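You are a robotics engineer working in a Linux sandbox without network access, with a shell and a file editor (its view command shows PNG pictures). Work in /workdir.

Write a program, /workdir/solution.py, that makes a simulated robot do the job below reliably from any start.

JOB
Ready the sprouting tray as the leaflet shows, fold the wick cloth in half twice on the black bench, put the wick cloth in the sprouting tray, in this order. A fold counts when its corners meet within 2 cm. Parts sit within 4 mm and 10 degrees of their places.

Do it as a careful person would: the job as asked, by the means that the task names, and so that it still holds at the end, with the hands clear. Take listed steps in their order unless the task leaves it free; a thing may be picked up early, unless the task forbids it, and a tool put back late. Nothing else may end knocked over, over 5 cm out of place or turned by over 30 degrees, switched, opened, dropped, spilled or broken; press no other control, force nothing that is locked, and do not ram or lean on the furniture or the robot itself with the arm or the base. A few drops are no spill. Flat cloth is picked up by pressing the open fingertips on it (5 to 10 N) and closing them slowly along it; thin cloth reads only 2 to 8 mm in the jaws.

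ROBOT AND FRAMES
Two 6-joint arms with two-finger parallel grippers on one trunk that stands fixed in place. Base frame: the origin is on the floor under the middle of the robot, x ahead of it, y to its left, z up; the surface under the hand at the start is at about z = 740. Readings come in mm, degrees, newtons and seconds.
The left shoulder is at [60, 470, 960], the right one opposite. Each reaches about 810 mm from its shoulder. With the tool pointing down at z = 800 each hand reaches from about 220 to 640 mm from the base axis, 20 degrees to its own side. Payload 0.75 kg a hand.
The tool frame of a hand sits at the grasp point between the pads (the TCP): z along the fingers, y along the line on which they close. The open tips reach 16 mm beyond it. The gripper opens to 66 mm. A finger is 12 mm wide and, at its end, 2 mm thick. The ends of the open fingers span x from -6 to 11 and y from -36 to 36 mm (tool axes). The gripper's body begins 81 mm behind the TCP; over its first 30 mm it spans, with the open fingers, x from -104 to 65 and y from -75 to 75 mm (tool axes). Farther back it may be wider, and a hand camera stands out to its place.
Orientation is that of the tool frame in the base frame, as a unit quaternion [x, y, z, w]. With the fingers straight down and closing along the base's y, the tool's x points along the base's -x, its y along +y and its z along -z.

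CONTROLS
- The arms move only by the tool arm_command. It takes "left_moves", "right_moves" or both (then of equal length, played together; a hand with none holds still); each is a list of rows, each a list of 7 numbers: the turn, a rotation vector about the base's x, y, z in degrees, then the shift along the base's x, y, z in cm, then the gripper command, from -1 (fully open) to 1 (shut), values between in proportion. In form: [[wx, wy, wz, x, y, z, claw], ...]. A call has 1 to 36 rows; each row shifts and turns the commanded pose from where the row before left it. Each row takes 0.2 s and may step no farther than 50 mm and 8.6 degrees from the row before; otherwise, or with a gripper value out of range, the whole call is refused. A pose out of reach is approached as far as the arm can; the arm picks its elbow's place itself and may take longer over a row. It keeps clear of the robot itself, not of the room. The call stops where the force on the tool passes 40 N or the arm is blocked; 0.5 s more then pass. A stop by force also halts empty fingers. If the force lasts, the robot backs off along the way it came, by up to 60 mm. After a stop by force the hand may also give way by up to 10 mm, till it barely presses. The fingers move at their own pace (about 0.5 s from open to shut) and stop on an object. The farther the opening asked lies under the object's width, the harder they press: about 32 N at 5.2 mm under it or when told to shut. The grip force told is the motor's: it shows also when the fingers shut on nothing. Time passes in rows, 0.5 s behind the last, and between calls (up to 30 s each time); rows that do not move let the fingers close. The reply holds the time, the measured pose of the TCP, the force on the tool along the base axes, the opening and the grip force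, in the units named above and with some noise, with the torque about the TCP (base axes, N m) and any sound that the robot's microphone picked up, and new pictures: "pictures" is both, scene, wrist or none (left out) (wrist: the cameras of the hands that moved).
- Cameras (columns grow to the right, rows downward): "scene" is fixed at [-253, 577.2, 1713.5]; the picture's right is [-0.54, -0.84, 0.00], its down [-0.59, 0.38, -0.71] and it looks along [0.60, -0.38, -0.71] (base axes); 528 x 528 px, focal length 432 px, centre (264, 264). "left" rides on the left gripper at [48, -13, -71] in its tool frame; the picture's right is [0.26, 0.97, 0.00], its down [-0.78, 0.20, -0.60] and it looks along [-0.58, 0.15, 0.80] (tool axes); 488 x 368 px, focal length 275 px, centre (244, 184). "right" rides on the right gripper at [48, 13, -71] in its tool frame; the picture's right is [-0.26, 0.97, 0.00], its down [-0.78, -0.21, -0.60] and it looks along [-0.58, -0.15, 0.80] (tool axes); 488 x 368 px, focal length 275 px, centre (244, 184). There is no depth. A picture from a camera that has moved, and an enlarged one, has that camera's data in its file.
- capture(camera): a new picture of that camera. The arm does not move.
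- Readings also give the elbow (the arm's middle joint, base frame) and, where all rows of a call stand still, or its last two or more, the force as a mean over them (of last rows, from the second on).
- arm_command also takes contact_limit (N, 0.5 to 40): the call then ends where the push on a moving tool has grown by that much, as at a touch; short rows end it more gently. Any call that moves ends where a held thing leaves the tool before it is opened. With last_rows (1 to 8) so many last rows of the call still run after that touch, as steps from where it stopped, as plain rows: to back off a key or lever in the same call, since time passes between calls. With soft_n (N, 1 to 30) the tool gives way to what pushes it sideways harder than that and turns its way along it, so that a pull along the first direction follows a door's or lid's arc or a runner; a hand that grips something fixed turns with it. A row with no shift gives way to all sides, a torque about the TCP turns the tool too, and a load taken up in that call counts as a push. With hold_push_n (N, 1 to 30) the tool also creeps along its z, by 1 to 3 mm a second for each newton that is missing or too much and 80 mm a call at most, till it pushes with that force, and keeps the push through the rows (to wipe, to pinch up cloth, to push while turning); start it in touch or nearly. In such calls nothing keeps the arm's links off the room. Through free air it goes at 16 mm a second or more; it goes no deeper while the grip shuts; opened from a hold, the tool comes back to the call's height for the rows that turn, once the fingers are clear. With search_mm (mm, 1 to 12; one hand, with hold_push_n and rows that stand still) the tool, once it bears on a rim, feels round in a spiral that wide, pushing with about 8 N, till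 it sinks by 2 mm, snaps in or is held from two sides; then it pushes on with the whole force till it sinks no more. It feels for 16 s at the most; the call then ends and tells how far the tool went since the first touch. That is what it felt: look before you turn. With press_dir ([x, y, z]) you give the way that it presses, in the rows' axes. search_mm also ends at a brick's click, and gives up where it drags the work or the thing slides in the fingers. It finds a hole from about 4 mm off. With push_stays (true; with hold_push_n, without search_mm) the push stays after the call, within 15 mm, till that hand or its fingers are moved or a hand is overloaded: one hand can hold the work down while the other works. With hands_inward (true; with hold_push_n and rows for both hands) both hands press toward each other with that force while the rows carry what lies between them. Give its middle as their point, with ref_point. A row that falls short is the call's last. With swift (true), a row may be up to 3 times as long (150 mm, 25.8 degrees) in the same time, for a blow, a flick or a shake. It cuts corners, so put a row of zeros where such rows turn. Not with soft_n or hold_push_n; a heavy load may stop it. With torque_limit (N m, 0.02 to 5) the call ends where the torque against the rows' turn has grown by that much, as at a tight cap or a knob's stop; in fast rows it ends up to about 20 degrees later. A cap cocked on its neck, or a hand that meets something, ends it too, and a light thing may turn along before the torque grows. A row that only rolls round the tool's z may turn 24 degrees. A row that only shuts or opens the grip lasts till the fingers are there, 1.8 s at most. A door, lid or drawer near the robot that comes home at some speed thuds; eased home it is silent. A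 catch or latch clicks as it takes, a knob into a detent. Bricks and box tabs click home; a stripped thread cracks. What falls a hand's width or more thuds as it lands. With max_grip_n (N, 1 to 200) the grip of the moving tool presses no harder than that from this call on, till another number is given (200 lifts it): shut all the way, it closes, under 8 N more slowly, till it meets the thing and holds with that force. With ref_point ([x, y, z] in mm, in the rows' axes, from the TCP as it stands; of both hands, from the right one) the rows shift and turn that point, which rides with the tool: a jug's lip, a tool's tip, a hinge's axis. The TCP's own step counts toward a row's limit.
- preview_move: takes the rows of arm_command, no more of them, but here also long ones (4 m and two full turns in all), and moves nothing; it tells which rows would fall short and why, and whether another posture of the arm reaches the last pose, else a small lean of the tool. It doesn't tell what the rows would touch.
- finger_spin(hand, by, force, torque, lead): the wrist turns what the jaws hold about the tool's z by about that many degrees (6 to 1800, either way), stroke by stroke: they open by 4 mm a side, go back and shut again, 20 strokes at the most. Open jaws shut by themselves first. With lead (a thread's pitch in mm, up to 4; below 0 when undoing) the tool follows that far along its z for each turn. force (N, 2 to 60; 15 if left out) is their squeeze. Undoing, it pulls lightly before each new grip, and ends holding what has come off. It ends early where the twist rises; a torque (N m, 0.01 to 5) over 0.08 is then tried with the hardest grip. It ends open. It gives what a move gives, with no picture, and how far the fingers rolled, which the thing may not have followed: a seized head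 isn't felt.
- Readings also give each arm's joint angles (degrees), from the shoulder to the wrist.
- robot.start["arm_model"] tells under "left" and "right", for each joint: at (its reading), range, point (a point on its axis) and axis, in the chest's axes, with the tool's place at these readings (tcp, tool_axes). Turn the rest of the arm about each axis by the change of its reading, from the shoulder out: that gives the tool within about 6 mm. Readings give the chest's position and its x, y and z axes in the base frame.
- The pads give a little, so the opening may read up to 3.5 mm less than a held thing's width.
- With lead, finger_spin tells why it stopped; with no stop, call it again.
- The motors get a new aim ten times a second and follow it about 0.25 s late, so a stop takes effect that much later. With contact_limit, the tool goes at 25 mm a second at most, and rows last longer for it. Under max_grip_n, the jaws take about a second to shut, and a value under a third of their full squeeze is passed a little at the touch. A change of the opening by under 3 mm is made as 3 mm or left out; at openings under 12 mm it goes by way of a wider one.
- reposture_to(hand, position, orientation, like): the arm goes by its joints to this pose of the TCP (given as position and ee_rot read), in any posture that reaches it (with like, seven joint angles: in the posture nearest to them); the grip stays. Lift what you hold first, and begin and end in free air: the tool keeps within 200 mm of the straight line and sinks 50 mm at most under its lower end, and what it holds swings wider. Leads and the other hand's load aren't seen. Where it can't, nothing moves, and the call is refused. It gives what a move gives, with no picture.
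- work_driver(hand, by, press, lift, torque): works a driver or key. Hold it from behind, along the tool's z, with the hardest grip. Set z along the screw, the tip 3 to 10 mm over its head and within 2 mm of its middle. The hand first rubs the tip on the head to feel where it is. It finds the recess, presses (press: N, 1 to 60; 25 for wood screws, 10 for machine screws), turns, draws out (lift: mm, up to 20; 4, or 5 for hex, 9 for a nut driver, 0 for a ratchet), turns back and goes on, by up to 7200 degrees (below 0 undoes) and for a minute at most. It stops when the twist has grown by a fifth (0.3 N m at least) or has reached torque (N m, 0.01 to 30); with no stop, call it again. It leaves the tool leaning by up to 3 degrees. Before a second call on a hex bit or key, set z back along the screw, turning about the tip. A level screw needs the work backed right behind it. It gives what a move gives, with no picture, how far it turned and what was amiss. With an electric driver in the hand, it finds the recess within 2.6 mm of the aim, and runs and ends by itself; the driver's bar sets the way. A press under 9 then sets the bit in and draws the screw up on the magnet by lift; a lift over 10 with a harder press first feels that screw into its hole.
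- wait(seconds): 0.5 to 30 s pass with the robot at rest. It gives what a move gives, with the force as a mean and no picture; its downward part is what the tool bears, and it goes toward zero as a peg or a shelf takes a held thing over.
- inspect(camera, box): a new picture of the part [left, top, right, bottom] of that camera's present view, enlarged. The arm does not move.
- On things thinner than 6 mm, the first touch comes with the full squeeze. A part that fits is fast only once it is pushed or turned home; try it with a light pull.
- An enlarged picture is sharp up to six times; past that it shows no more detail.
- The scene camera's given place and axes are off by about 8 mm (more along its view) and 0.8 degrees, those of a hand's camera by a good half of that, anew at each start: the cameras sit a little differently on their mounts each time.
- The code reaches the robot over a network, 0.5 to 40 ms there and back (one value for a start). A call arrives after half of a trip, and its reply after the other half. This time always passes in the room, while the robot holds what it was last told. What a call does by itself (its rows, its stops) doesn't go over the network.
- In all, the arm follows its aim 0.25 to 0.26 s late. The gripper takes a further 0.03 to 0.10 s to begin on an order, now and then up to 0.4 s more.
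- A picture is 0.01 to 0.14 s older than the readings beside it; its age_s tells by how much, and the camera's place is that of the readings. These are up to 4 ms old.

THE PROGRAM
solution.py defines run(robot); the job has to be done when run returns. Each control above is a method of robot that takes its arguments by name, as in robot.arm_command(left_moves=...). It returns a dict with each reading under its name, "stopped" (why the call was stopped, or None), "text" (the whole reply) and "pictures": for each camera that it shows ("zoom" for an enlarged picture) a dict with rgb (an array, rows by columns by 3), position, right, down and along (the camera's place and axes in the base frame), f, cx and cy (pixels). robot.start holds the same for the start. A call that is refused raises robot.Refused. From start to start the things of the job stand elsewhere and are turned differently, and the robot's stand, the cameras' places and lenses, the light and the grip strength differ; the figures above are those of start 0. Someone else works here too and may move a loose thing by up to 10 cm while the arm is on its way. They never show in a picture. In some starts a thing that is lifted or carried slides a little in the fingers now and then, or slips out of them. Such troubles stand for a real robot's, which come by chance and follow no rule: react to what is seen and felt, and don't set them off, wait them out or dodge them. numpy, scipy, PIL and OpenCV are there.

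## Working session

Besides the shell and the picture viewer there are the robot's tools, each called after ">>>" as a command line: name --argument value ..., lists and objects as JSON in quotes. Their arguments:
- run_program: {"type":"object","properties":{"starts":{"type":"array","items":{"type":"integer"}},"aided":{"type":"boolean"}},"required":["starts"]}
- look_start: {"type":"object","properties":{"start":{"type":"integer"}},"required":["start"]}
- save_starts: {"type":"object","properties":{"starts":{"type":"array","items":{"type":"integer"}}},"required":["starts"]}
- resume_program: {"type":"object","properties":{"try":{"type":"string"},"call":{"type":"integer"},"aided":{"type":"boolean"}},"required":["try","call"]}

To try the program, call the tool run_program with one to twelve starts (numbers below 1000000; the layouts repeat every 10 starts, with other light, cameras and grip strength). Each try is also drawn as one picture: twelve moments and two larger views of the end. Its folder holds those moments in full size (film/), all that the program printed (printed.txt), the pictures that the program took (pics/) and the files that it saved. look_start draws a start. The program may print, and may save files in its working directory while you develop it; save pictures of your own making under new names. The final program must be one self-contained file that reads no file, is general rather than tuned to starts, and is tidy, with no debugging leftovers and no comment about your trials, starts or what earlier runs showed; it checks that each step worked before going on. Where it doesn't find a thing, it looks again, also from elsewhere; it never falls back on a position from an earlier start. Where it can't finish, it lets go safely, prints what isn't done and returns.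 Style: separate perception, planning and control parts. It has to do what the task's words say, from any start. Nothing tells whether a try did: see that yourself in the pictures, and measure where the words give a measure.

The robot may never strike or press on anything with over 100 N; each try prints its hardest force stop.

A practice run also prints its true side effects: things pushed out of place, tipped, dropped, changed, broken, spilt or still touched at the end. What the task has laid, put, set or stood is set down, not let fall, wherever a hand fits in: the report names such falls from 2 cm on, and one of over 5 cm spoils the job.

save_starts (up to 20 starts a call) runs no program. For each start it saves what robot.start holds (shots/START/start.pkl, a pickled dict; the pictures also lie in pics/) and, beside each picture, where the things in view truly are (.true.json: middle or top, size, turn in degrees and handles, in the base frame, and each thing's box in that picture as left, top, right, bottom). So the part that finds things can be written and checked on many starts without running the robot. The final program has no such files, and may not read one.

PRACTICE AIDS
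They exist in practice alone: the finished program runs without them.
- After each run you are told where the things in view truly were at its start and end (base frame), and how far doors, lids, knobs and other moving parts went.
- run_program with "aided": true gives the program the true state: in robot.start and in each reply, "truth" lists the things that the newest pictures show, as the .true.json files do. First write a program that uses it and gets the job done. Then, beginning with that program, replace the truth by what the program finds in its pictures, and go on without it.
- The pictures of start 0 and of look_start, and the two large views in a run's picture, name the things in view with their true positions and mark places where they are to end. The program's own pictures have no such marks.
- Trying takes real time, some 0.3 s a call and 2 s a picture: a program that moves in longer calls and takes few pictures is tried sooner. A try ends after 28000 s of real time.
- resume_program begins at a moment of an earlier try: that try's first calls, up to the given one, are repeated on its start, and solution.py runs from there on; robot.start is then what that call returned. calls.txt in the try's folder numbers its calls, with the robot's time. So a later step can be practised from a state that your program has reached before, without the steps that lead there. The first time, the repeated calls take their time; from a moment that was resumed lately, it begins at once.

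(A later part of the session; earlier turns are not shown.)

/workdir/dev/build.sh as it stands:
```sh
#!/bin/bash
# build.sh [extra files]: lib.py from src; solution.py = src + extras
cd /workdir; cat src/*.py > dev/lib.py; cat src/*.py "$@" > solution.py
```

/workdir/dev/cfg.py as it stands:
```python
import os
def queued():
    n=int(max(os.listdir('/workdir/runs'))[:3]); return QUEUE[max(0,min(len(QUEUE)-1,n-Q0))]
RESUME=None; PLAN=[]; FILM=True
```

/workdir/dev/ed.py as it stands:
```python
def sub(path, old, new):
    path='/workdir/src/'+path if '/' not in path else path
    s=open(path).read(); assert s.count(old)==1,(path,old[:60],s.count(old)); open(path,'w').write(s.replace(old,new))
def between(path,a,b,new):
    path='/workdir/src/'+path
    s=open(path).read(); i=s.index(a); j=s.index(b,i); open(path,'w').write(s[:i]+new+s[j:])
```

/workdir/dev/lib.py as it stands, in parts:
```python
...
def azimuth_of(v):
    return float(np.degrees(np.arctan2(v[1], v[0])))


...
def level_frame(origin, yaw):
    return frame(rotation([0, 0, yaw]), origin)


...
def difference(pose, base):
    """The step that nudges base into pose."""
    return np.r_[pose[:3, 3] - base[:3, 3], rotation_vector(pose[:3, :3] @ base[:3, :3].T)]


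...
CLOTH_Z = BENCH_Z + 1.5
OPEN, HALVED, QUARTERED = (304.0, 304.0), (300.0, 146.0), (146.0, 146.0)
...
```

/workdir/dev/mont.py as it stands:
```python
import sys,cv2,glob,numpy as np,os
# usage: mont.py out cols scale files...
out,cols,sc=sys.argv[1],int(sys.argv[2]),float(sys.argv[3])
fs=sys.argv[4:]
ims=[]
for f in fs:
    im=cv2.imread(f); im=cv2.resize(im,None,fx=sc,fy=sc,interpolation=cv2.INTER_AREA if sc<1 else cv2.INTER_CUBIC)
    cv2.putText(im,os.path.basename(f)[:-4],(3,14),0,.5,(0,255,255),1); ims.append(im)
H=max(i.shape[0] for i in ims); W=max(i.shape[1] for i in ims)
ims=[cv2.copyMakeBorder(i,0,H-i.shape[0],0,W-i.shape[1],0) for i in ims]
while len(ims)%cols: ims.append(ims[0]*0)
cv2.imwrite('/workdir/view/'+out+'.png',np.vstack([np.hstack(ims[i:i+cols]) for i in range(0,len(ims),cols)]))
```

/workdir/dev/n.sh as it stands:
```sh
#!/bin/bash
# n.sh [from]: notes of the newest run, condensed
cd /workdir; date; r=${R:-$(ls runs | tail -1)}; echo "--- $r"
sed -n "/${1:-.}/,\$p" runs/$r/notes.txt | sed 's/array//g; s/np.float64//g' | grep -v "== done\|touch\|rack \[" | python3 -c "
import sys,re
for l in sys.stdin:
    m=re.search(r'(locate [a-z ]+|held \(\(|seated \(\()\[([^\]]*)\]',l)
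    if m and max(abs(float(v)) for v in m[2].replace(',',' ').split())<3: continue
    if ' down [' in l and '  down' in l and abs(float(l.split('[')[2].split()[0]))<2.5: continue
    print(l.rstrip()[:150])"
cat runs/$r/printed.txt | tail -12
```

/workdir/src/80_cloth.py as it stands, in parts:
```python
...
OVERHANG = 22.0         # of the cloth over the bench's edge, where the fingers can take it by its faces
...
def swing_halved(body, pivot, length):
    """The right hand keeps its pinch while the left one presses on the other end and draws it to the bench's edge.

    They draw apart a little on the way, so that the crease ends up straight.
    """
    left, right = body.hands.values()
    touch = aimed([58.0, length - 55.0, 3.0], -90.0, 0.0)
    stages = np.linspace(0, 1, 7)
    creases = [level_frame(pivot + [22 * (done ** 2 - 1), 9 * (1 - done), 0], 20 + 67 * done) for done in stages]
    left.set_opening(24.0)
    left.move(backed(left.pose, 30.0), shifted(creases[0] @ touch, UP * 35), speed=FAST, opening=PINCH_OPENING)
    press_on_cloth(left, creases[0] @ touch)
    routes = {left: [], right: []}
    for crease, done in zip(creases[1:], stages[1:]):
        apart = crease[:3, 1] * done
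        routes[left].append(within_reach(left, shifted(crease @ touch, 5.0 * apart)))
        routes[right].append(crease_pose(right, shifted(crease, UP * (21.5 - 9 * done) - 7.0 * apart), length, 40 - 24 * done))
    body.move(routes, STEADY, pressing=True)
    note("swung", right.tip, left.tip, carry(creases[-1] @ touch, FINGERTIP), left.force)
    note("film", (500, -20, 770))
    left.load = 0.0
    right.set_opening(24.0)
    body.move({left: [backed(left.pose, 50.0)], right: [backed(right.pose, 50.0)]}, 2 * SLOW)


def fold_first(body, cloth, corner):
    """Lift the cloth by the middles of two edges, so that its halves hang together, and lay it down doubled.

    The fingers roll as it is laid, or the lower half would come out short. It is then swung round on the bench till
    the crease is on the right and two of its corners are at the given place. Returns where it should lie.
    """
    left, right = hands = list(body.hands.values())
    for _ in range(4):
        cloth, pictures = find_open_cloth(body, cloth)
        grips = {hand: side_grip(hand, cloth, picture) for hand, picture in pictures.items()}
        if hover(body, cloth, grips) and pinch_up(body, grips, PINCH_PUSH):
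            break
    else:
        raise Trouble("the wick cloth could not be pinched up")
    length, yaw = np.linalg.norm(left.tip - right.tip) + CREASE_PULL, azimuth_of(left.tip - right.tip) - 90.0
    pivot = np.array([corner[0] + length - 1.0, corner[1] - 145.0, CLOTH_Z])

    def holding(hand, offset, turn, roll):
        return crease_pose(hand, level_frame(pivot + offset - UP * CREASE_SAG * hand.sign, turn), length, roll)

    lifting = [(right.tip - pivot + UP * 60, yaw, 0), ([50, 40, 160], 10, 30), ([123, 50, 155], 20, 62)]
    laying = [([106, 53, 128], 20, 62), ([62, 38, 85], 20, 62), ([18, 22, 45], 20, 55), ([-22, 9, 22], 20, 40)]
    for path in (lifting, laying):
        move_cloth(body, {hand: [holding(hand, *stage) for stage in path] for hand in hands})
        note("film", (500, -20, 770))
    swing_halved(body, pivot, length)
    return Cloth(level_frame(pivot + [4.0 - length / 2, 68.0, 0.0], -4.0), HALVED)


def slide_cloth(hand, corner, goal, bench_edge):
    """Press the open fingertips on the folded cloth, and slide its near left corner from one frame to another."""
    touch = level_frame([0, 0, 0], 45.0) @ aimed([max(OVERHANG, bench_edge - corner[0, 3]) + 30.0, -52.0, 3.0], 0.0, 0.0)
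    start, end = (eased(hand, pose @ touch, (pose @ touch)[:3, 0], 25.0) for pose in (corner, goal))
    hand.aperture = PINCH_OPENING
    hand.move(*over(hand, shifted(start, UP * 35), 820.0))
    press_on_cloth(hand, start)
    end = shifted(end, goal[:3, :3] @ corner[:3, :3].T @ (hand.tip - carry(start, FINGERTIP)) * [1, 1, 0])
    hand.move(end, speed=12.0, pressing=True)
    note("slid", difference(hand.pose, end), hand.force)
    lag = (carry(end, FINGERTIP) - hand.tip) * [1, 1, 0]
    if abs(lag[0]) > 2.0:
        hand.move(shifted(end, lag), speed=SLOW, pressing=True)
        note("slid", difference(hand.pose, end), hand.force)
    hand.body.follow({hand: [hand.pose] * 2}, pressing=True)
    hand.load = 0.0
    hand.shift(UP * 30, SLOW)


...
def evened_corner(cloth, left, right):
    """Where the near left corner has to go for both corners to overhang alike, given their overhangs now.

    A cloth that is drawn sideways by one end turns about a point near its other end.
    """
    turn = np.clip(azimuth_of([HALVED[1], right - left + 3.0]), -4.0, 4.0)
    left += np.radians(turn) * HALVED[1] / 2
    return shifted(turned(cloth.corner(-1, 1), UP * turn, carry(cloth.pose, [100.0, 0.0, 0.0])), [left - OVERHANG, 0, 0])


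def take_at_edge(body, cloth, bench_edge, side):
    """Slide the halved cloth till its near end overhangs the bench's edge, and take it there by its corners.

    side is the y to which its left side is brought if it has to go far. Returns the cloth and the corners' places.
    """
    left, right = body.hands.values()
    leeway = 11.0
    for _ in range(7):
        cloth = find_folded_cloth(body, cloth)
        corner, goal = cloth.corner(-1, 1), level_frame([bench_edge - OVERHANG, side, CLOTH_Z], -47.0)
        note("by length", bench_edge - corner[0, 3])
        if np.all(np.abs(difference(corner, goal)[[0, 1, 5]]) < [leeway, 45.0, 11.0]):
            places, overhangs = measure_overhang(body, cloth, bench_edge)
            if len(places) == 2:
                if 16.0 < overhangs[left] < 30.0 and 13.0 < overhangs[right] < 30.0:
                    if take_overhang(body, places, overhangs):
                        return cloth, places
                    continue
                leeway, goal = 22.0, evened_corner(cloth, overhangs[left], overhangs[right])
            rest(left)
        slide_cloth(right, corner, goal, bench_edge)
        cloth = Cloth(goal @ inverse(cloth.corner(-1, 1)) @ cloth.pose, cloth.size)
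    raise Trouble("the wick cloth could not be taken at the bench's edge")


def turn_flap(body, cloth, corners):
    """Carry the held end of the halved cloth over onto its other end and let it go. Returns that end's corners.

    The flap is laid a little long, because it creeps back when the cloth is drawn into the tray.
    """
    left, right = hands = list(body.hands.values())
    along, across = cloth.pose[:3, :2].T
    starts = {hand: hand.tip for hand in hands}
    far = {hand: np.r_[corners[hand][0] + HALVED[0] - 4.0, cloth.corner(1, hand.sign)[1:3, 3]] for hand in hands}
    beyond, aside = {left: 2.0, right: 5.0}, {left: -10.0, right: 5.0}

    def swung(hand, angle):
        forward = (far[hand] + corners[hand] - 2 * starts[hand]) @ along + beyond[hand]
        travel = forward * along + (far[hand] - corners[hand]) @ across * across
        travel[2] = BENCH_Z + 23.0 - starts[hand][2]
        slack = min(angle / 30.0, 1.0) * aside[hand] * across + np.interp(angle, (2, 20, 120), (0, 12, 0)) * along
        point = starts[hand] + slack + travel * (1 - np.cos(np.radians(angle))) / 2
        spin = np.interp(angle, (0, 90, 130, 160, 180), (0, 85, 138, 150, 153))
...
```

```bash
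cd /workdir && dev/n.sh | grep -v "text:" | cut -c1-130
```

```text
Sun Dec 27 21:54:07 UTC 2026
--- 104_start14
[0 0s] == survey
[2 3s]    TRUE [[325,97,741],[333,-205,741],[637,-203,741],[629,100,741]] top 742 open 1.00 spread 433
[19 21s] calibrated left 6 [-0.   0.1 -0.  -0.5 -0.5 -1.8  0.2 -0.2] 1.50 [527.1 231.4 740. ]
[19 21s] calibrated right 6 [-0.  -0.   0.3 -0.8 -0.  -3.  -0.1 -0. ] 1.20 [ 621.2 -423.7  740. ]
[20 21s] == fetch
[27 31s] rack gripped 47.90 [ 0.2  1.3  1.5  0.2 -0.4 -0. ]
[38 51s] == feeder1
[45 60s] drip feeder at [-1.  -1.3 -0.6 -0.2  0.2 -0.1]
[46 62s] drip feeder gripped 31.00 [-2.2 -2.5 -1.  -0.6  0.6 -0.2]
[54 72s] hover [ 0.6 -0.2 -0.3 -0.3 -0.1  0.2]
[55 73s]   down [ 3.3 -0.5 19.2 -0.4 -1.1  0.1] [0.7 0.2 9.3]
[62 80s] == feeder2
[68 88s] drip feeder at [-0.  -0.3 -0.3 -0.   0.   0.3]
[69 91s] drip feeder gripped 30.40 [ 0.3  0.2  0.1 -0.   0.2  0.3]
[77 100s] hover [-0.2  0.8  1.4  0.3 -0.1  0.4]
[84 107s] == red
[89 114s] dial thermometer at [-0.3  0.9  0.7  0.3 -0.2 -0.2]
[90 115s] dial thermometer gripped 28.40 [ 1.1  1.2  0.7  0.2 -0.1 -0.2]
[92 117s]    TRUE [[325,97,741],[333,-206,741],[637,-203,741],[629,100,741]] top 742 open 1.00 spread 433
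[96 123s] hover [0.4 0.2 2.3 0.  0.  0.4]
[103 130s] == purple
[109 138s] moisture meter at [0.4 0.2 0.2 0.1 0.1 0. ]
[110 140s] moisture meter gripped 28.40 [ 2.6 -2.5 -0.7 -0.3 -0.2  0.1]
[117 149s] hover [ 0.1 -0.8  0.4 -0.1 -0.3 -0.2]
[124 156s] == stake
[126 160s]   locate socket block [ 1.  -4.8 -0.3 -0.3  0.6 -1.6] 115 0.97
[129 163s] name stake at [-0.6  0.9 -0.4  0.1  0.1  0.2]
[130 165s] name stake gripped 29.00 [ 0.1  1.  -0.8  0.2 -0.  -0.1]
[132 167s]    TRUE [[323,95,741],[333,-206,741],[637,-203,741],[627,99,741]] top 742 open 1.00 spread 433
[132 167s]   held (([ 0.5, -2.4,  0.7, -3.1, -0.1,  0.2]), 51, 0.91)
[140 177s] hover [-0.5  0.3  1.5  0.1 -0.  -0. ]
[147 183s] == park
[154 194s] rack gripped 47.90 [-0.6 -0.4  2.  -0.5 -0.3 -0.2]
[161 207s] aligned [ 3.2  3.  -2.1] [-0.3  0.3 -0.5] [-0.2  0.1]
[162 207s] new green 58032.00
[163 207s] == first
[165 212s] bench edge 269.00
[168 215s] cloth [482.8 -59.3 741.5] 1.00 1.00
[168 215s]   corner [328.2  90.  741.5] [322.7  94.1 741.5]
[168 215s]   corner [632.1  95.3 741.5] [629.   99.3 741.5]
[168 215s]   hem [476.   91.3 741.5]
[168 215s]   corner [ 332.  -208.5  741.5] [ 331.7 -207.3  741.5]
[168 215s]   corner [ 636.  -208.5  741.5] [ 637.  -204.6  741.5]
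[168 215s]   hem [ 484.4 -211.5  741.5]
[171 218s] in place 1.00
[175 223s] down [0.7 0.4 1.6] [-1.6 -0.6 -0.2]
[177 232s] pinched (([-2.3,  0.6, -1.5]), 2.6) (([-1.4, -1.8, -0.6]), 4.0)
[178 238s] moved [ 0.1 -3.6  0.4  0.9  0.6 -0.9] [ 2.7  3.5 -9.1 -0.8  0.4  1.3]
[179 238s]    TRUE [[565,245,757],[671,-39,754],[687,-40,767],[568,237,768]] top 903 open 0.12 spread 310
[180 242s] moved [ 0.8 -3.5  4.8  0.2 -0.5 -0.7] [-0.1  2.9 -2.7  0.1 -0.1  1.1]
[181 242s]    TRUE [[534,245,741],[641,-39,741],[640,-45,741],[534,238,742]] top 775 open 0.50 spread 309
[185 249s] pressed [-1.3  0.1 -3.3 -0.1  0.2  0. ] [ 1.8 -0.7  8.5]
[186 254s] swung [ 547.8 -102.   747.6] [306.7 -19.8 744. ] [304.4 -29.5 744.5] [-2.8  9.9 12.4]
[187 254s]    TRUE [[250,56,740],[551,31,741],[557,28,741],[256,53,741]] top 759 open 0.50 spread 308
[190 257s]    TRUE [[249,56,739],[550,31,741],[556,28,741],[255,53,741]] top 755 open 0.52 spread 308
[190 257s] == second
[192 264s] folded [400.6 -26.4 741.5] -7.32 1.00
[192 264s]   far end -0.78
[192 264s] by length 8.70
[195 269s] pressed [-0.4  1.4 -0.5  0.4 -0.1 -0.2] [ 2.5  3.2 12.7]
[196 271s] slid [ 0.6 -2.1 -0.2 -0.4  0.1 -0.4] [4.  9.3 4.1]
[200 276s]    TRUE [[235,27,733],[538,36,741],[543,34,741],[242,24,736]] top 755 open 0.50 spread 308
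[200 276s] folded [397.2 -36.  741.5] -1.68 1.00
[200 276s]   far end -3.75
[200 276s] by length 23.38
[205 285s]   overhang left [235.5  29.9 741.5] 266.00 [284.   29.3 741.5] 30.51
[206 285s]   overhang right [ 261.2 -123.1  741.5] 265.50 [ 283.5 -115.3  741.5] 4.30
[210 294s] pressed [ 0.   1.8 -1.9  0.2  0.1 -0.3] [-2.  -2.4 10.7]
[211 295s] slid [-0.7 -2.4 -1.4 -0.8  0.   0.5] [-4.8 -9.  13. ]
[215 300s]    TRUE [[241,40,738],[539,35,741],[544,33,741],[247,37,740]] top 755 open 0.50 spread 303
[215 300s] folded [397.3 -34.6 741.5] -2.04 1.00
[215 300s]   far end -3.50
[215 300s] by length 22.53
[220 309s]   overhang left [241.3  40.5 741.5] 266.50 [284.5  39.2 741.5] 25.19
[221 309s]   overhang right [ 259.6 -110.8  741.5] 265.50 [ 283.5 -103.3  741.5] 5.88
[225 318s] pressed [ 0.5  4.6 -2.2  0.6 -0.2 -0.3] [0.  2.6 7.8]
[226 319s] slid [ 1.2 -5.2 -1.6 -0.8  0.2 -0.2] [-3.4 -7.5 12. ]
[230 325s]    TRUE [[244,49,739],[542,34,741],[547,32,741],[250,46,740]] top 755 open 0.51 spread 303
[230 325s] folded [395.2 -30.3 741.5] -3.71 1.00
[230 325s]   far end -0.29
[230 325s] by length 19.03
[235 334s]   overhang left [244.7  49.8 741.5] 266.50 [284.5  46.5 741.5] 21.77
[236 334s]   overhang right [ 255.6 -102.5  741.5] 264.50 [282.5 -94.8 741.5] 8.93
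[240 343s] pressed [-1.1 -1.6 -2.1  0.  -0.2 -0. ] [ 2.6  5.  11. ]
[241 344s] slid [ 1.5 -4.2 -1.5 -0.3 -0.1 -0.2] [-2.6 -9.5 12. ]
[245 349s]    TRUE [[246,59,738],[544,31,741],[549,29,741],[252,56,740]] top 755 open 0.51 spread 304
[245 349s] folded [396.1 -26.4 741.5] -6.57 1.00
[245 349s]   far end -2.82
[245 349s] by length 16.36
[250 358s]   overhang left [245.9  59.7 741.5] 266.50 [284.5  54.9 741.5] 20.64
[251 358s]   overhang right [250.1 -93.1 741.5] 264.50 [282.5 -85.  741.5] 14.40
[252 358s]   lean 42.00 3.00
[253 358s]   lean 42.00 3.00
[257 363s] at [-6.   2.  -2.6] [-6.5 -2.8 -1.6]
[259 365s]    TRUE [[246,56,749],[544,31,741],[549,29,741],[251,53,748]] top 756 open 0.51 spread 304
[260 365s] half [-3.6 12.8 -1.4] [ -6.3 -12.5  -0. ]
[262 367s]    TRUE [[245,52,751],[544,31,741],[549,29,741],[251,51,752]] top 760 open 0.51 spread 305
[263 367s] in [-1.2  4.6 -3.9] [-1.  -6.1 -1.5]
[265 368s]    TRUE [[243,44,757],[537,33,741],[543,32,741],[248,44,758]] top 762 open 0.49 spread 300
[266 368s] closed (([252.7,  30.7, 742.2]), 1.7) (([256.9, -68.5, 747. ]), 2.0)
[268 379s] moved [-0.1 -1.7 -5.9  2.7  1.1 -0.1] [-4.3  4.2 -6.6 -2.4  0.9  0.8]
[269 379s]    TRUE [[486,6,858],[527,37,741],[533,37,741],[479,13,854]] top 858 open 0.25 spread 59
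[269 379s]   corner [541.9  29.3 741.5] [533.   37.8 741.5]
[270 379s]   corner [ 546.1 -115.8  741.5] [ 551.8 -112.2  741.5]
[271 382s] moved [-0.7 -3.2 -4.5  2.2  1.3  0.1] [-7.9  9.2 -6.1 -2.3  1.3  0.9]
[272 382s]    TRUE [[529,12,778],[527,37,741],[533,37,741],[520,18,774]] top 778 open 0.25 spread 25
[273 382s] landed (([520.8,   2.8, 758. ]), ([521.7,   5.6, 763. ])) (([546.1, -81.3, 756.4]), ([554.4, -90.1, 763. ]))
[275 383s]    TRUE [[533,25,783],[527,38,741],[532,37,741],[522,25,776]] top 783 open 0.26 spread 16
[276 383s] opened [521.7   3.2 759. ] [551.8 -89.4 753.8]
[278 386s]    TRUE [[550,40,741],[527,37,741],[533,36,741],[551,35,741]] top 763 open 0.27 spread 24
[279 386s] backed [521.3  31.5 773. ] [ 547.8 -115.5  767.7]
[281 388s] == put
[283 394s] folded [483.9 -45.7 741.5] 10.05 0.94
[284 394s] new green 0.00
[284 394s] laid [ -9.6 376.8] 10.71
[286 398s] in place 1.00
[286 398s]   fold [407.2 -71.5 741.5]
[288 402s] down [-1.3 -1.6  1. ]
[290 409s] pinched (([-0.5, -0.7, -0.2]), 8.2)
[291 409s]    TRUE [[538,32,741],[516,31,741],[522,30,741],[540,28,741]] top 763 open 0.26 spread 24
[291 409s] held [406.8 -72.3 743.3]
[292 417s] moved [ 0.5  4.1  3.8  0.8  2.4 -0.4]
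[293 417s]    TRUE [[394,-152,741],[399,-169,741],[399,-164,741],[401,-147,741]] top 819 open 0.21 spread 22
[293 417s] gate [ 496.9 -253.4  805.6]
[294 417s] new green 0.00
[295 420s] moved [-2.4  3.8 -1.4  0.5  0.1  0.2]
[299 431s]    TRUE [[405,-332,745],[408,-342,745],[410,-341,745],[414,-329,746]] top 767 open 0.26 spread 14
[299 431s] folded [ 478.4 -415.2  741.5] 87.04 1.00
[300 431s] new green 0.00
[300 431s] laid [-10.8   7.2] 87.70
[301 431s] == return
[309 440s] rack gripped 47.90 [ 2.2  0.6 -0.2 -0.3 -0.4  0.3]
```

```bash
cd /workdir && R=runs/104_start14/pics; ls $R | grep png | tail -32 | tr '\n' ' '; python3 dev/mont.py a 4 1.0 $(ls $R/*.png | tail -32 | head -20 | grep -v scene | head -12)
```

```text
287_left.png 288_right.png 293_left.png 294_right.png 296_left.png 297_right.png 299_left.png 300_right.png 303_left.png 304_right.png 307_left.png 308_right.png 310_left.png 311_right.png 313_left.png 314_right.png 316_left.png 317_right.png 320_zoom.png 322_right.png 323_scene.png 325_right.png 330_right.png 333_right.png 334_scene.png 339_right.png 340_scene.png 341_zoom.png 344_left.png 346_left.png 356_left.png 357_zoom.png 
```

View /workdir/view/a.png

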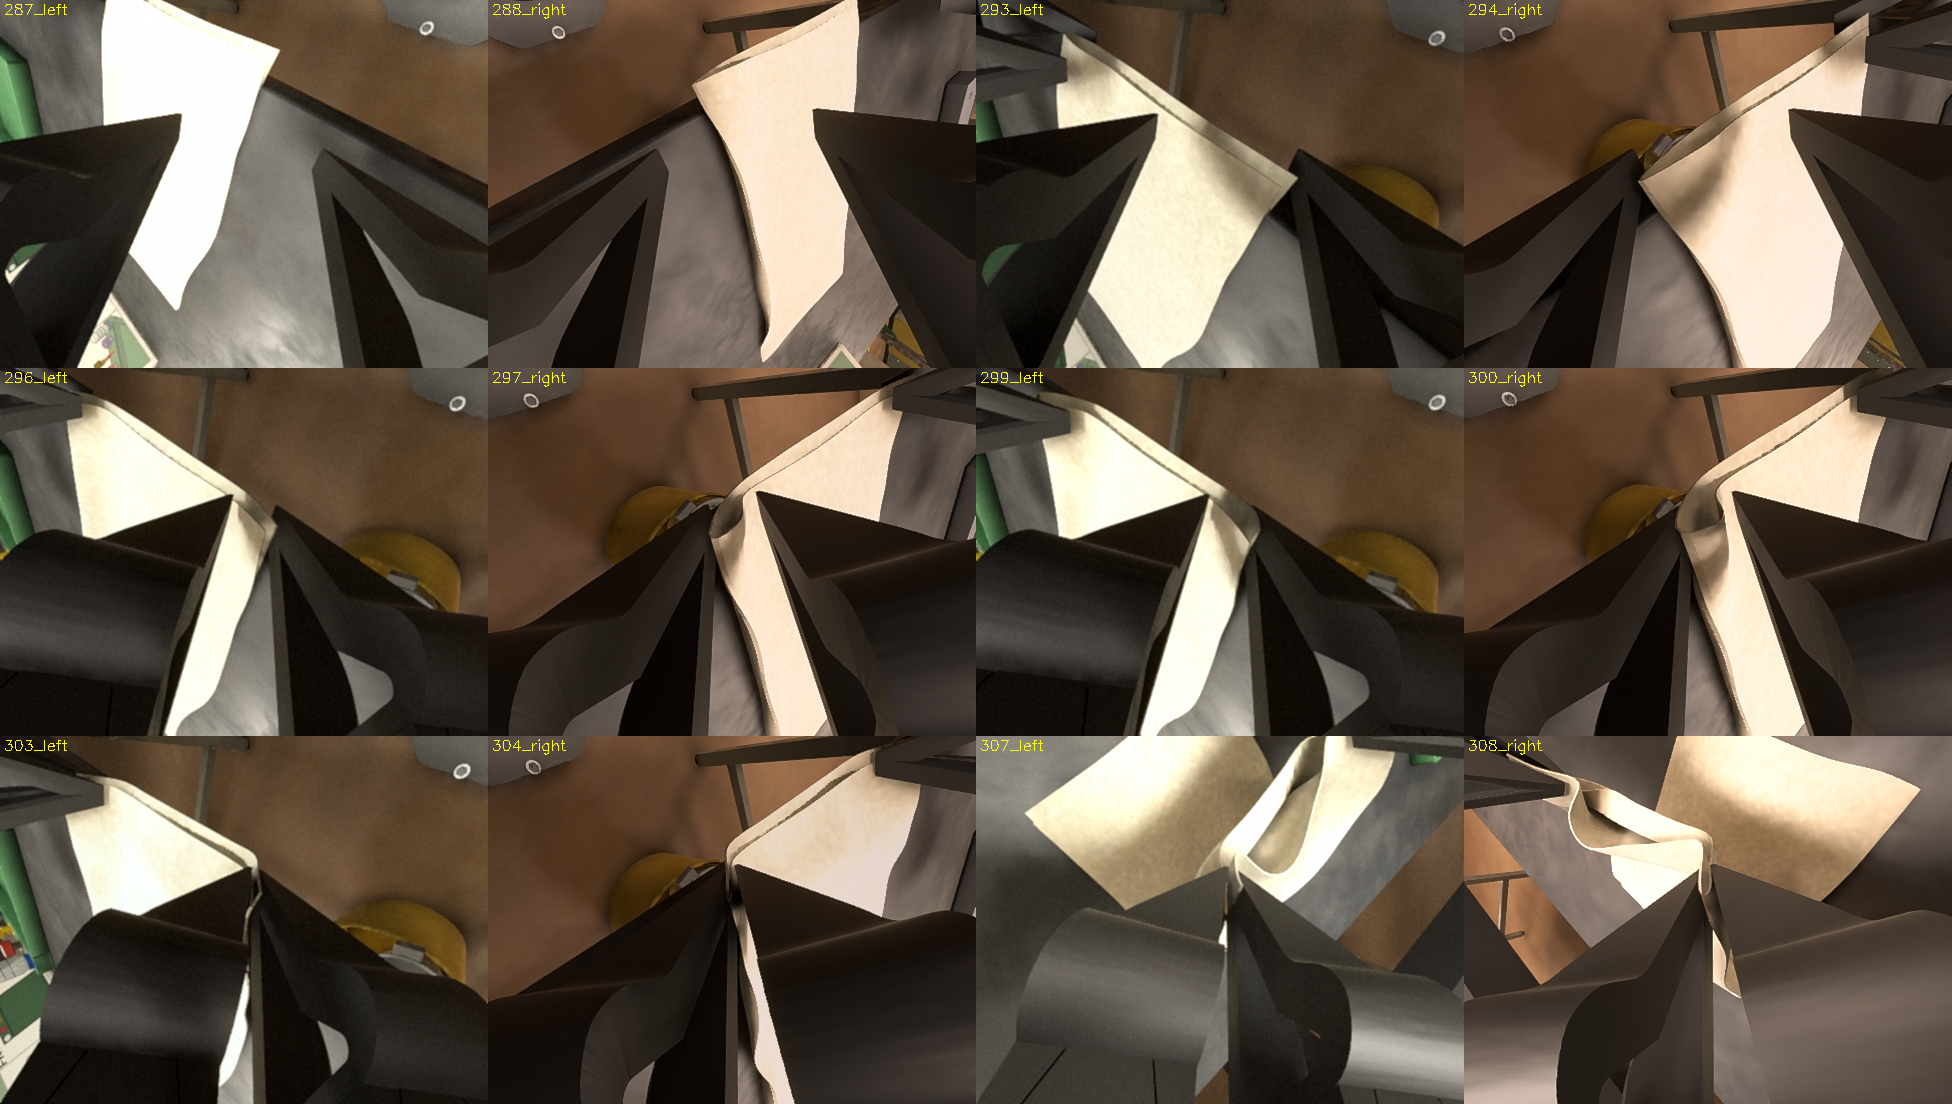

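```bash
cd /workdir && R=runs/104_start14/pics; python3 dev/mont.py a 4 1.0 $R/{310_left,311_right,313_left,314_right,316_left,317_right,322_right,339_right}.png
```

```text
(no output)
```

View /workdir/view/a.png

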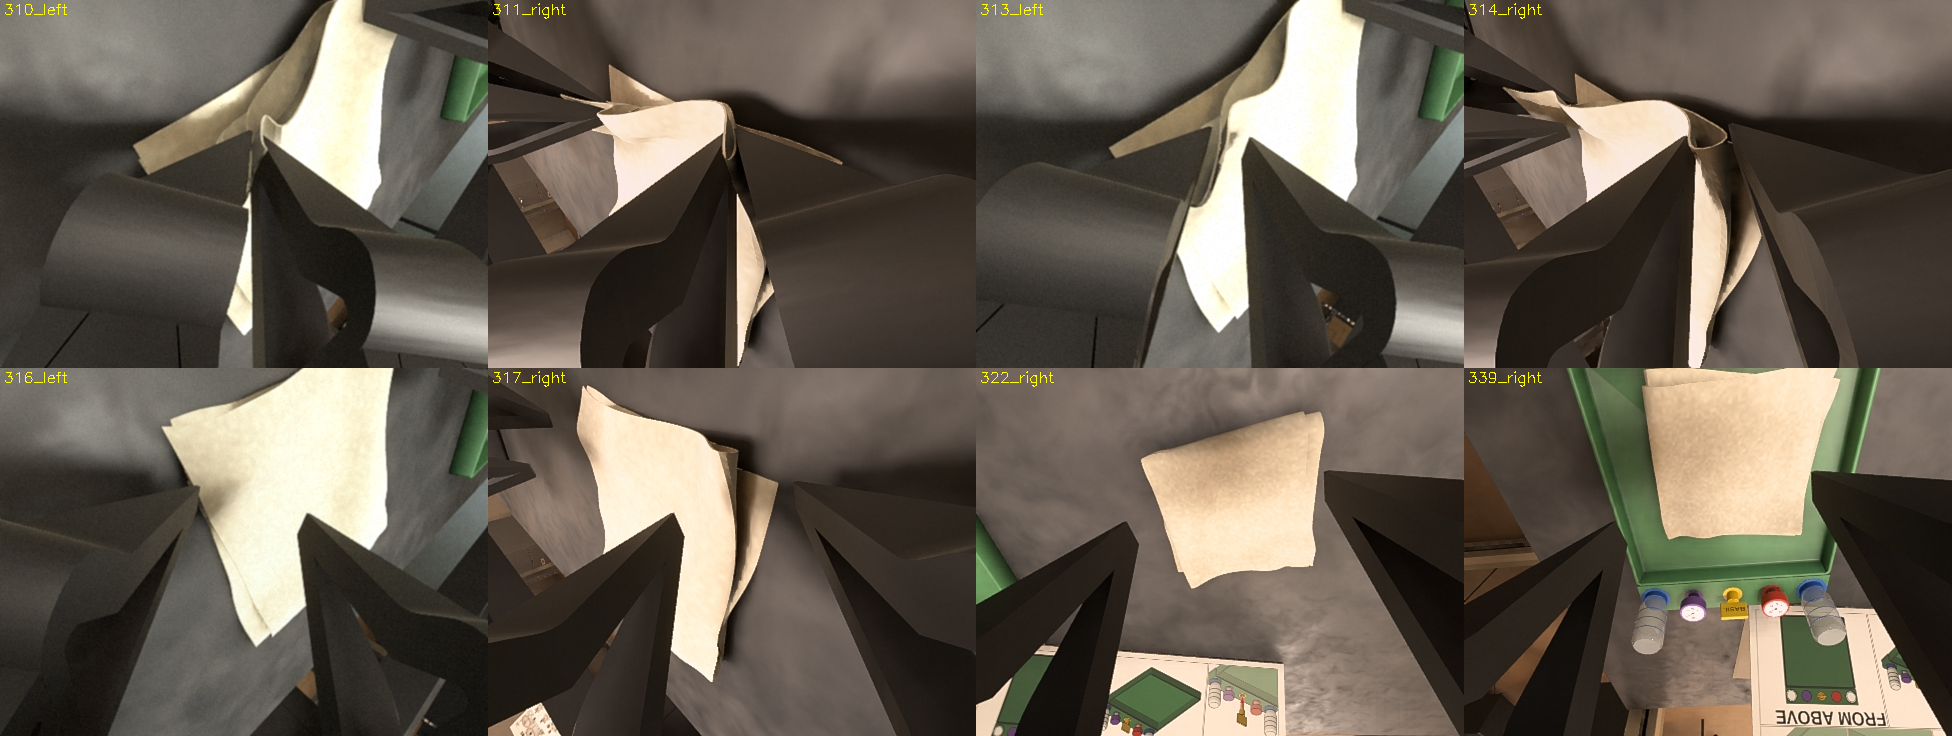

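```bash
cd /workdir/dev && python3 - <<'E'
from ed import *
sub('80_cloth.py','{left: 2.0, right: 5.0}','{left: -6.0, right: -4.0}')
sub('80_cloth.py','20 + 67 * done','20 + 66 * done')
sub('80_cloth.py','corner[0] + length - 1.0','corner[0] + length - 2.0')
sub('80_cloth.py','68.0, 0.0], -4.0','74.0, 0.0], -6.0')
sub('80_cloth.py','np.clip(azimuth_of([HALVED[1], right - left + 3.0]), -4.0, 4.0)','np.clip(1.3 * azimuth_of([HALVED[1], right - left + 4.0]), -7.0, 7.0)')
sub('80_cloth.py','level_frame([bench_edge - OVERHANG, side, CLOTH_Z], -47.0)','level_frame([bench_edge - OVERHANG + 5.0, side, CLOTH_Z], -51.0)')
sub('80_cloth.py','''        if np.all(np.abs(difference(corner, goal)[[0, 1, 5]]) < [leeway, 45.0, 11.0]):''','''        short, aside, askew = difference(corner, goal)[[0, 1, 5]]
        if -leeway < short < 20.0 and abs(aside) < 45.0 and abs(askew) < 11.0:''')
sub('80_cloth.py','    leeway = 11.0\n','    leeway = 12.0\n')
sub('80_cloth.py','and 13.0 < overhangs[right] < 30.0','and 10.0 < overhangs[right] < 30.0')
sub('80_cloth.py','''    The flap is laid a little long, because it creeps back when the cloth is drawn into the tray.
''','''    The hands stop a little short and close together, because the flap spreads as they let go of it.
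''')
E
cd ..; dev/build.sh dev/debug.py dev/cfg.py
```

```text
(no output)
```

>>> run_program --starts '[15]' --aided true

```text
start 15: the program ran to its end; ended at 421 s after 280 calls; force stops 0; side effects: none; picture: runs/105_start15/film.png
truly, at the start (base frame, mm): sprouting tray middle [539.0, -443.0, 753.0], turned -70.0 degrees; drip feeder middle [694.0, 289.0, 789.0], turned -73.0 degrees; dial thermometer middle [510.0, 231.0, 769.0], turned -73.0 degrees; name stake middle [602.0, 260.0, 774.0], turned -73.0 degrees; moisture meter middle [556.0, 245.0, 769.0], turned -73.0 degrees; drip feeder middle [648.0, 274.0, 789.0], turned -73.0 degrees; wick cloth middle [486.0, -56.0, 740.0], its own corners [[325.0, 97.0, 741.0], [333.0, -206.0, 741.0], [637.0, -203.0, 741.0], [629.0, 99.0, 741.0]], 100% lying open; sprouting tray top [519.0, -451.0, 744.0], turned -70.0 degrees; socket block middle [602.0, 260.0, 753.0], turned -73.0 degrees; leaflet middle [827.0, -175.0, 873.0], turned -89.0 degrees
truly, at the end (base frame, mm): sprouting tray middle [539.0, -445.0, 753.0], turned -70.0 degrees; drip feeder middle [611.0, -321.0, 789.0], turned -71.0 degrees; dial thermometer middle [627.0, -364.0, 769.0], turned -70.0 degrees; name stake middle [643.0, -407.0, 774.0], turned -70.0 degrees; moisture meter middle [658.0, -450.0, 769.0], turned -75.0 degrees; drip feeder middle [674.0, -494.0, 789.0], turned -72.0 degrees; wick cloth middle [498.0, -451.0, 748.0], its own corners [[401.0, -412.0, 748.0], [406.0, -417.0, 745.0], [404.0, -418.0, 746.0], [407.0, -413.0, 747.0]], 25% lying open; sprouting tray top [519.0, -452.0, 744.0], turned -70.0 degrees; socket block middle [602.0, 260.0, 753.0], turned -72.0 degrees
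```

```bash
cd /workdir && dev/n.sh | grep -v "text:\|hover\| at \[\|gripped\|corner \[.*\] \[\|in place" | cut -c1-130
```

```text
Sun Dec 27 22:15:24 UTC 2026
--- 105_start15
[0 0s] == survey
[2 3s]    TRUE [[325,97,741],[333,-206,741],[637,-203,741],[629,99,741]] top 742 open 1.00 spread 433
[19 22s] calibrated left 6 [-0.  -0.3  0.4  1.  -1.3  0.6  0.3 -0.2] 1.96 [604.3 255.8 740. ]
[19 22s] calibrated right 6 [-0.  -0.5  0.3 -2.3 -1.3 -2.   0.4 -0. ] 3.85 [ 646.6 -416.9  740. ]
[20 22s] == fetch
[33 46s]    TRUE [[325,96,741],[333,-206,741],[637,-203,741],[629,100,741]] top 742 open 1.00 spread 432
[37 54s] == feeder1
[45 71s]    TRUE [[325,96,741],[333,-206,741],[637,-203,741],[628,99,741]] top 742 open 1.00 spread 432
[52 83s]   down [ 2.7  0.1 19.2 -0.  -0.7 -0.1] [-3.  -0.3  8.2]
[53 85s]   down [ 3.   0.5  8.  -0.  -1.3 -0.1] [3.3 0.1 3.5]
[54 86s]   down [ 3.  -0.1  2.  -0.  -1.9 -0.4] [4.4 0.5 5.1]
[59 90s] == feeder2
[79 118s] == red
[99 142s] == purple
[107 155s]    TRUE [[324,94,741],[333,-206,741],[637,-203,741],[628,99,741]] top 743 open 1.00 spread 431
[119 169s] == stake
[128 187s]    TRUE [[323,93,741],[333,-206,741],[637,-203,741],[627,99,741]] top 743 open 1.00 spread 432
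[141 201s] == park
[144 213s]   locate socket block [-11.9   4.6   0.9   0.5   0.5   0.8] 164 1.00
[159 235s]    TRUE [[323,93,741],[333,-207,741],[637,-203,741],[626,99,741]] top 743 open 1.00 spread 432
[159 235s] aligned [-9.1  7.3 -1.5] [-11.6   4.8   1.1] [0.1 1.2]
[160 235s] new green 54576.00
[161 235s] == first
[163 240s] bench edge 269.50
[166 244s] cloth [482.8 -62.1 741.5] 1.00 1.00
[166 244s]   hem [476.3  87.9 741.5]
[166 244s]   hem [ 487.  -210.9  741.5]
[172 252s] down [-1.1  1.1 -0.5] [2.  0.4 2.8]
[174 260s] pinched (([-2.6, -0.4, -1.5]), 1.8) (([ 1.6, -0.3, -1. ]), 1.8)
[175 267s] moved [ 2.  -5.6  1.1  1.   0.  -1.6] [  0.5   3.1 -10.3  -0.3   0.8   1. ]
[176 267s]    TRUE [[550,236,759],[658,-47,755],[676,-48,766],[577,237,770]] top 904 open 0.13 spread 311
[177 271s] moved [ 1.6 -3.1  6.3  0.6 -1.1 -1.2] [-1.6  1.5 -3.3  0.3  0.3  0.7]
[178 271s]    TRUE [[529,239,741],[631,-46,741],[631,-52,741],[529,231,742]] top 777 open 0.51 spread 308
[182 279s] pressed [-1.7  0.3 -3.1 -0.1  0.2 -0.1] [ 3.  -2.3 10.4]
[183 284s] swung [ 539.2 -102.6  747.4] [307.  -18.2 742.8] [305.1 -25.8 744.5] [-3.3 11.7 12.6]
[184 284s]    TRUE [[253,67,741],[552,26,741],[559,25,741],[260,64,742]] top 760 open 0.51 spread 309
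[187 287s]    TRUE [[253,66,740],[552,26,741],[559,24,741],[259,64,742]] top 755 open 0.52 spread 309
[187 287s] == second
[189 294s] folded [402.5 -26.  741.5] -9.00 1.00
[189 294s]   far end -4.25
[189 294s] by length 7.96
[194 303s]   overhang left [254.6  64.  741.5] 268.00 [286.   60.5 741.5] 13.40
[195 303s]   overhang right [249.5 -85.4 741.5] 266.00 [284.  -78.3 741.5] 16.51
[199 312s] pressed [ 0.5 -1.2 -4.8 -0.5 -0.3 -0.2] [2.  2.4 8.2]
[200 314s] slid [-1.5 -1.9 -4.7 -0.5  0.3 -0.4] [ 5.3 10.7 -0.1]
[204 319s]    TRUE [[240,45,737],[542,30,741],[548,30,742],[246,43,739]] top 755 open 0.52 spread 308
[204 319s] folded [396.3 -34.4 741.5] -3.37 1.00
[204 319s]   far end -3.31
[204 319s] by length 21.90
[209 328s]   overhang left [241.1  43.  741.5] 267.00 [285.   42.5 741.5] 25.91
[210 328s]   overhang right [ 255.3 -104.7  741.5] 266.00 [284.  -96.1 741.5] 10.75
[213 328s]   lean 42.00 -3.00
[214 328s]   lean 42.00 3.00
[220 336s]    TRUE [[240,44,745],[542,30,741],[548,30,742],[246,43,745]] top 761 open 0.52 spread 308
[221 336s] half [-7.4  9.1 -1.4] [-3.6 -6.9  1.3]
[223 338s]    TRUE [[246,39,759],[542,30,741],[548,30,742],[250,39,759]] top 763 open 0.51 spread 302
[224 338s]    TRUE [[246,39,760],[542,30,741],[548,30,742],[250,39,759]] top 763 open 0.51 spread 302
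[224 338s] in [2.3 2.8 4.8] [-1.2 -2.3 -0.9]
[226 339s]    TRUE [[245,36,762],[541,30,741],[547,30,742],[249,35,764]] top 765 open 0.50 spread 302
[227 339s] closed (([252.4,  18.2, 745.1]), 1.8) (([258.7, -76.8, 747.3]), 1.8)
[229 350s] moved [-4.2 -4.7 -5.3  1.9  0.2 -0.4] [-7.2  9.8 -4.3 -2.4  0.9  1. ]
[230 350s]    TRUE [[469,5,860],[532,33,741],[538,34,742],[460,14,855]] top 863 open 0.28 spread 81
[231 350s]    TRUE [[468,5,860],[532,33,741],[538,34,742],[460,14,855]] top 863 open 0.28 spread 81
[232 353s] moved [-2.1 -4.  -3.7  2.   0.3  0.1] [-8.1 10.6 -5.2 -2.4  1.2  1.1]
[233 353s]    TRUE [[522,10,779],[533,33,741],[538,35,742],[512,16,776]] top 779 open 0.25 spread 32
[234 353s] landed (([516.6,  -3.5, 758.9]), ([518.7,   0.2, 763. ])) (([545.8, -77.7, 757.3]), ([554.4, -87.9, 763. ]))
[236 354s]    TRUE [[531,16,779],[533,33,741],[538,35,742],[520,18,773]] top 779 open 0.26 spread 25
[237 354s] opened [517.6  -3.8 759.3] [553.7 -87.8 755.8]
[239 357s]    TRUE [[540,31,747],[533,34,741],[538,35,742],[527,30,745]] top 766 open 0.26 spread 13
[240 357s] backed [512.1  23.3 771.3] [ 552.6 -113.5  770.5]
[242 359s] == put
[244 365s] folded [482.1 -49.9 741.5] 9.92 0.97
[245 365s] new green 0.00
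[245 365s] laid [102.3 389.6] -10.45
[247 369s]   fold [411.2 -74.4 741.5]
[249 373s] down [-0.1  0.   1. ]
[251 381s] pinched (([ 1.4, -3.9, -1.6]), 6.6)
[252 381s]    TRUE [[529,25,746],[518,28,741],[523,29,742],[517,24,743]] top 769 open 0.24 spread 12
[252 381s] held [412.7 -78.4 741.9]
[254 390s] moved [-0.9 -0.1  1.9 -0.5  2.7 -0.3]
[255 390s]    TRUE [[338,-234,743],[341,-249,741],[338,-244,742],[343,-243,743]] top 817 open 0.20 spread 15
[255 390s] gate [ 468.1 -293.9  801.9]
[256 390s]    TRUE [[338,-234,743],[341,-249,741],[338,-244,742],[343,-244,743]] top 817 open 0.20 spread 15
[256 390s] new green 0.00
[257 394s] moved [-4.   4.4 -2.2  0.9  0.1  0.2]
[261 400s]    TRUE [[401,-412,748],[406,-417,745],[404,-418,746],[407,-413,747]] top 772 open 0.25 spread 7
[261 400s] folded [ 505.3 -451.5  741.5] 116.37 1.00
[262 400s] new green 0.00
[262 400s] laid [-15.7   5.1] 96.00
[263 400s] == return
```

```bash
cd /workdir/dev && python3 - <<'E'
from ed import *
sub('80_cloth.py','+ 30.0, -52.0, 3.0]','+ 30.0, -68.0, 3.0]')
sub('80_cloth.py','np.clip(1.3 * azimuth_of([HALVED[1], right - left + 4.0]), -7.0, 7.0)','np.clip(1.1 * azimuth_of([HALVED[1], right - left + 3.0]), -7.0, 5.0)')
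E
cd ..; dev/build.sh dev/debug.py dev/cfg.py
```

```text
(no output)
```

>>> run_program --starts '[26]' --aided true

```text
start 26: the program ran to its end; ended at 392 s after 278 calls; force stops 0; side effects: none; picture: runs/106_start26/film.png
truly, at the start (base frame, mm): sprouting tray middle [532.0, -382.0, 753.0], turned -79.0 degrees; drip feeder middle [660.0, 251.0, 789.0], turned -82.0 degrees; dial thermometer middle [470.0, 225.0, 769.0], turned -82.0 degrees; name stake middle [565.0, 238.0, 774.0], turned -82.0 degrees; moisture meter middle [518.0, 232.0, 769.0], turned -82.0 degrees; drip feeder middle [613.0, 245.0, 789.0], turned -82.0 degrees; wick cloth middle [486.0, -6.0, 740.0], its own corners [[325.0, 147.0, 741.0], [333.0, -155.0, 741.0], [637.0, -153.0, 741.0], [629.0, 150.0, 741.0]], 100% lying open; black bench top [615.0, -45.0, 740.0], turned -90.0 degrees; sprouting tray top [511.0, -387.0, 744.0], turned -79.0 degrees
truly, at the end (base frame, mm): sprouting tray middle [536.0, -379.0, 753.0], turned -79.0 degrees; drip feeder middle [627.0, -269.0, 789.0], turned -76.0 degrees; dial thermometer middle [636.0, -314.0, 769.0], turned -79.0 degrees; name stake middle [644.0, -359.0, 774.0], turned -80.0 degrees; moisture meter middle [653.0, -404.0, 769.0], turned -81.0 degrees; drip feeder middle [661.0, -449.0, 789.0], turned -85.0 degrees; wick cloth middle [507.0, -379.0, 748.0], its own corners [[427.0, -312.0, 750.0], [432.0, -319.0, 745.0], [431.0, -317.0, 746.0], [438.0, -304.0, 749.0]], 26% lying open; sprouting tray top [515.0, -383.0, 744.0], turned -79.0 degrees; socket block middle [567.0, 240.0, 753.0], turned -81.0 degrees
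```

```bash
cd /workdir && cat > dev/s.sh <<'E'
#!/bin/bash
/workdir/dev/n.sh "$1" | grep -v "text:\|hover\| at \[\|gripped\|corner \[.*\] \[\|in place\|open 1.00\|\] half\|\] in \[\|opened\|hem \[\|far end\|\] down\|new green 0.00" | cut -c1-130
E
chmod +x dev/s.sh; dev/s.sh
```

```text
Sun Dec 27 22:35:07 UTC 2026
--- 106_start26
[0 0s] == survey
[19 29s] calibrated left 6 [ 0.  -0.8  0.7  3.7 -0.6 -0.9  0.2  0.4] 2.36 [557.1 226.  740. ]
[19 29s] calibrated right 6 [-0.   0.1 -0.4 -2.6 -1.5  1.9  0.1  0.2] 3.08 [ 646.7 -371.6  740. ]
[20 29s] == fetch
[38 61s] == feeder1
[60 90s] == feeder2
[76 114s]   down [ 3.5  0.1 18.7 -0.1 -0.6  0.4] [-1.7 -0.6  6.1]
[77 115s]   down [ 3.6  0.7 11.  -0.1 -1.4  0.5] [2.6 1.  2.9]
[78 116s]   down [ 2.7  0.7  1.8 -0.4 -1.8  1. ] [2.4 0.4 2.6]
[83 120s] == red
[85 124s]   locate socket block [ 1.5 -9.5 -0.5 -0.4 -0.7  3.7] 237 0.89
[106 150s] == purple
[126 176s] == stake
[142 198s]   down [ 2.5 -0.  18.6 -0.5 -0.7  0.3] [1.2 0.8 9.1]
[143 200s]   down [ 2.9  0.7  9.3 -0.5 -1.7  0.5] [3.2 0.2 3.1]
[144 201s]   down [ 3.2  0.3  3.  -0.4 -2.5  0.6] [6.6 1.4 7.3]
[145 202s]   down [ 5.5  0.7  1.2 -0.3 -3.7  0.5] [ 2.9  0.2 12.6]
[150 206s] == park
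[153 213s]   locate socket block [-28.2  -1.1   3.4   0.1   0.7  -0.4] 141 0.99
[168 235s] aligned [-25.1   0.4   2.1] [-27.9  -0.    2.1] [1.6 1.6]
[169 235s] new green 58144.00
[170 235s] == first
[172 240s] bench edge 265.50
[175 243s] cloth [482.8  -9.2 741.5] 2.21 1.00
[178 246s] cloth [482.8  -6.4 741.5] 3.21 1.00
[186 264s] pinched (([-0.8, -2.6, -0.6]), 4.6) (([ 2.5, -2.3, -2.2]), 3.4)
[187 270s] moved [ 1.  -2.9 -1.   0.5  0.3 -0.9] [ 2.   3.7 -9.3 -0.8  0.5  1. ]
[188 270s]    TRUE [[549,259,757],[662,-22,758],[669,-26,768],[567,258,768]] top 903 open 0.13 spread 309
[189 274s] moved [-0.3 -1.   4.3  0.  -0.3 -0.3] [-1.7  2.3 -3.  -0.1  0.3  0.7]
[190 274s]    TRUE [[528,265,741],[630,-20,741],[632,-25,742],[531,260,741]] top 778 open 0.51 spread 308
[194 281s] pressed [-1.9  0.3 -2.5 -0.3  0.3  0.2] [ 1.4 -1.9 11.8]
[195 287s] swung [537.2 -73.1 749.3] [302.5   8.4 744.8] [301.1   2.2 744.5] [-1.4  9.  13.1]
[196 287s]    TRUE [[246,85,739],[547,55,741],[553,55,742],[252,85,740]] top 764 open 0.51 spread 308
[199 291s]    TRUE [[245,85,739],[547,55,741],[553,55,742],[252,85,740]] top 755 open 0.52 spread 309
[199 291s] == second
[202 298s] folded [393.9   1.8 741.5] -6.32 1.00
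[202 298s] by length 15.86
[207 307s]   overhang left [246.4  85.9 741.5] 266.50 [284.5  84.1 741.5] 20.09
[208 307s]   overhang right [248.8 -62.9 741.5] 267.00 [285.  -57.1 741.5] 18.21
[211 307s]   lean 42.00 -3.00
[212 307s]   lean 42.00 3.00
[218 314s]    TRUE [[246,83,749],[547,55,741],[553,55,742],[252,83,749]] top 760 open 0.52 spread 308
[221 315s]    TRUE [[246,79,750],[547,55,741],[553,55,742],[253,80,753]] top 761 open 0.51 spread 308
[224 316s]    TRUE [[245,73,755],[530,63,741],[540,62,741],[252,75,760]] top 765 open 0.50 spread 295
[225 316s] closed (([250.3,  62.1, 744.6]), 1.9) (([257.5, -38. , 745.9]), 1.9)
[227 327s] moved [-1.6 -2.3 -6.8  2.3  1.  -0.8] [-1.4  3.8 -5.1 -2.6  0.4  0.5]
[228 327s]    TRUE [[478,34,852],[520,67,741],[529,69,741],[463,47,844]] top 862 open 0.26 spread 70
[230 330s] moved [-0.9 -2.9 -5.2  2.1  1.  -0.3] [-6.5  8.4 -5.5 -2.6  1.1  0.7]
[231 330s]    TRUE [[517,44,771],[520,67,741],[529,69,741],[498,54,763]] top 779 open 0.25 spread 34
[232 330s]    TRUE [[517,44,771],[520,67,741],[529,69,741],[499,54,763]] top 779 open 0.25 spread 34
[232 330s] landed (([512.8,  38.9, 757.3]), ([514. ,  41.4, 763. ])) (([539.3, -42.7, 756.9]), ([546.1, -50.7, 763. ]))
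[234 332s]    TRUE [[522,51,768],[520,68,741],[529,69,741],[504,58,759]] top 775 open 0.26 spread 27
[235 332s]    TRUE [[522,51,767],[520,68,741],[529,69,741],[504,58,759]] top 775 open 0.26 spread 27
[237 334s]    TRUE [[537,61,759],[520,68,741],[529,69,741],[517,61,743]] top 775 open 0.26 spread 20
[238 334s] backed [511.1  68.7 769.9] [547.2 -78.2 772.4]
[240 336s] == put
[242 343s] folded [474.8 -14.3 741.5] 10.30 0.96
[243 343s] laid [ 27.  366.2] -0.84
[245 347s]   fold [404.3 -39.4 741.5]
[250 354s] pinched (([ 1. , -0.7, -3.4]), 4.9)
[251 354s]    TRUE [[526,58,758],[510,63,741],[518,64,741],[507,56,743]] top 770 open 0.25 spread 19
[251 354s] held [405.5 -40.2 740. ]
[253 363s] moved [-1.4  0.7  0.3  0.   2.8 -0.4]
[254 363s]    TRUE [[391,-124,751],[391,-144,741],[390,-135,741],[396,-140,743]] top 815 open 0.21 spread 20
[254 363s] gate [ 491.3 -214.8  802.2]
[256 367s] moved [-3.   2.2  2.   0.8  0.2  0.1]
[260 372s]    TRUE [[427,-312,750],[432,-319,745],[431,-317,746],[438,-304,749]] top 776 open 0.26 spread 16
[260 372s] folded [ 517.2 -374.5  741.5] 97.14 0.96
[261 372s] laid [-1.1  4.7] 85.99
[262 372s] == return
```

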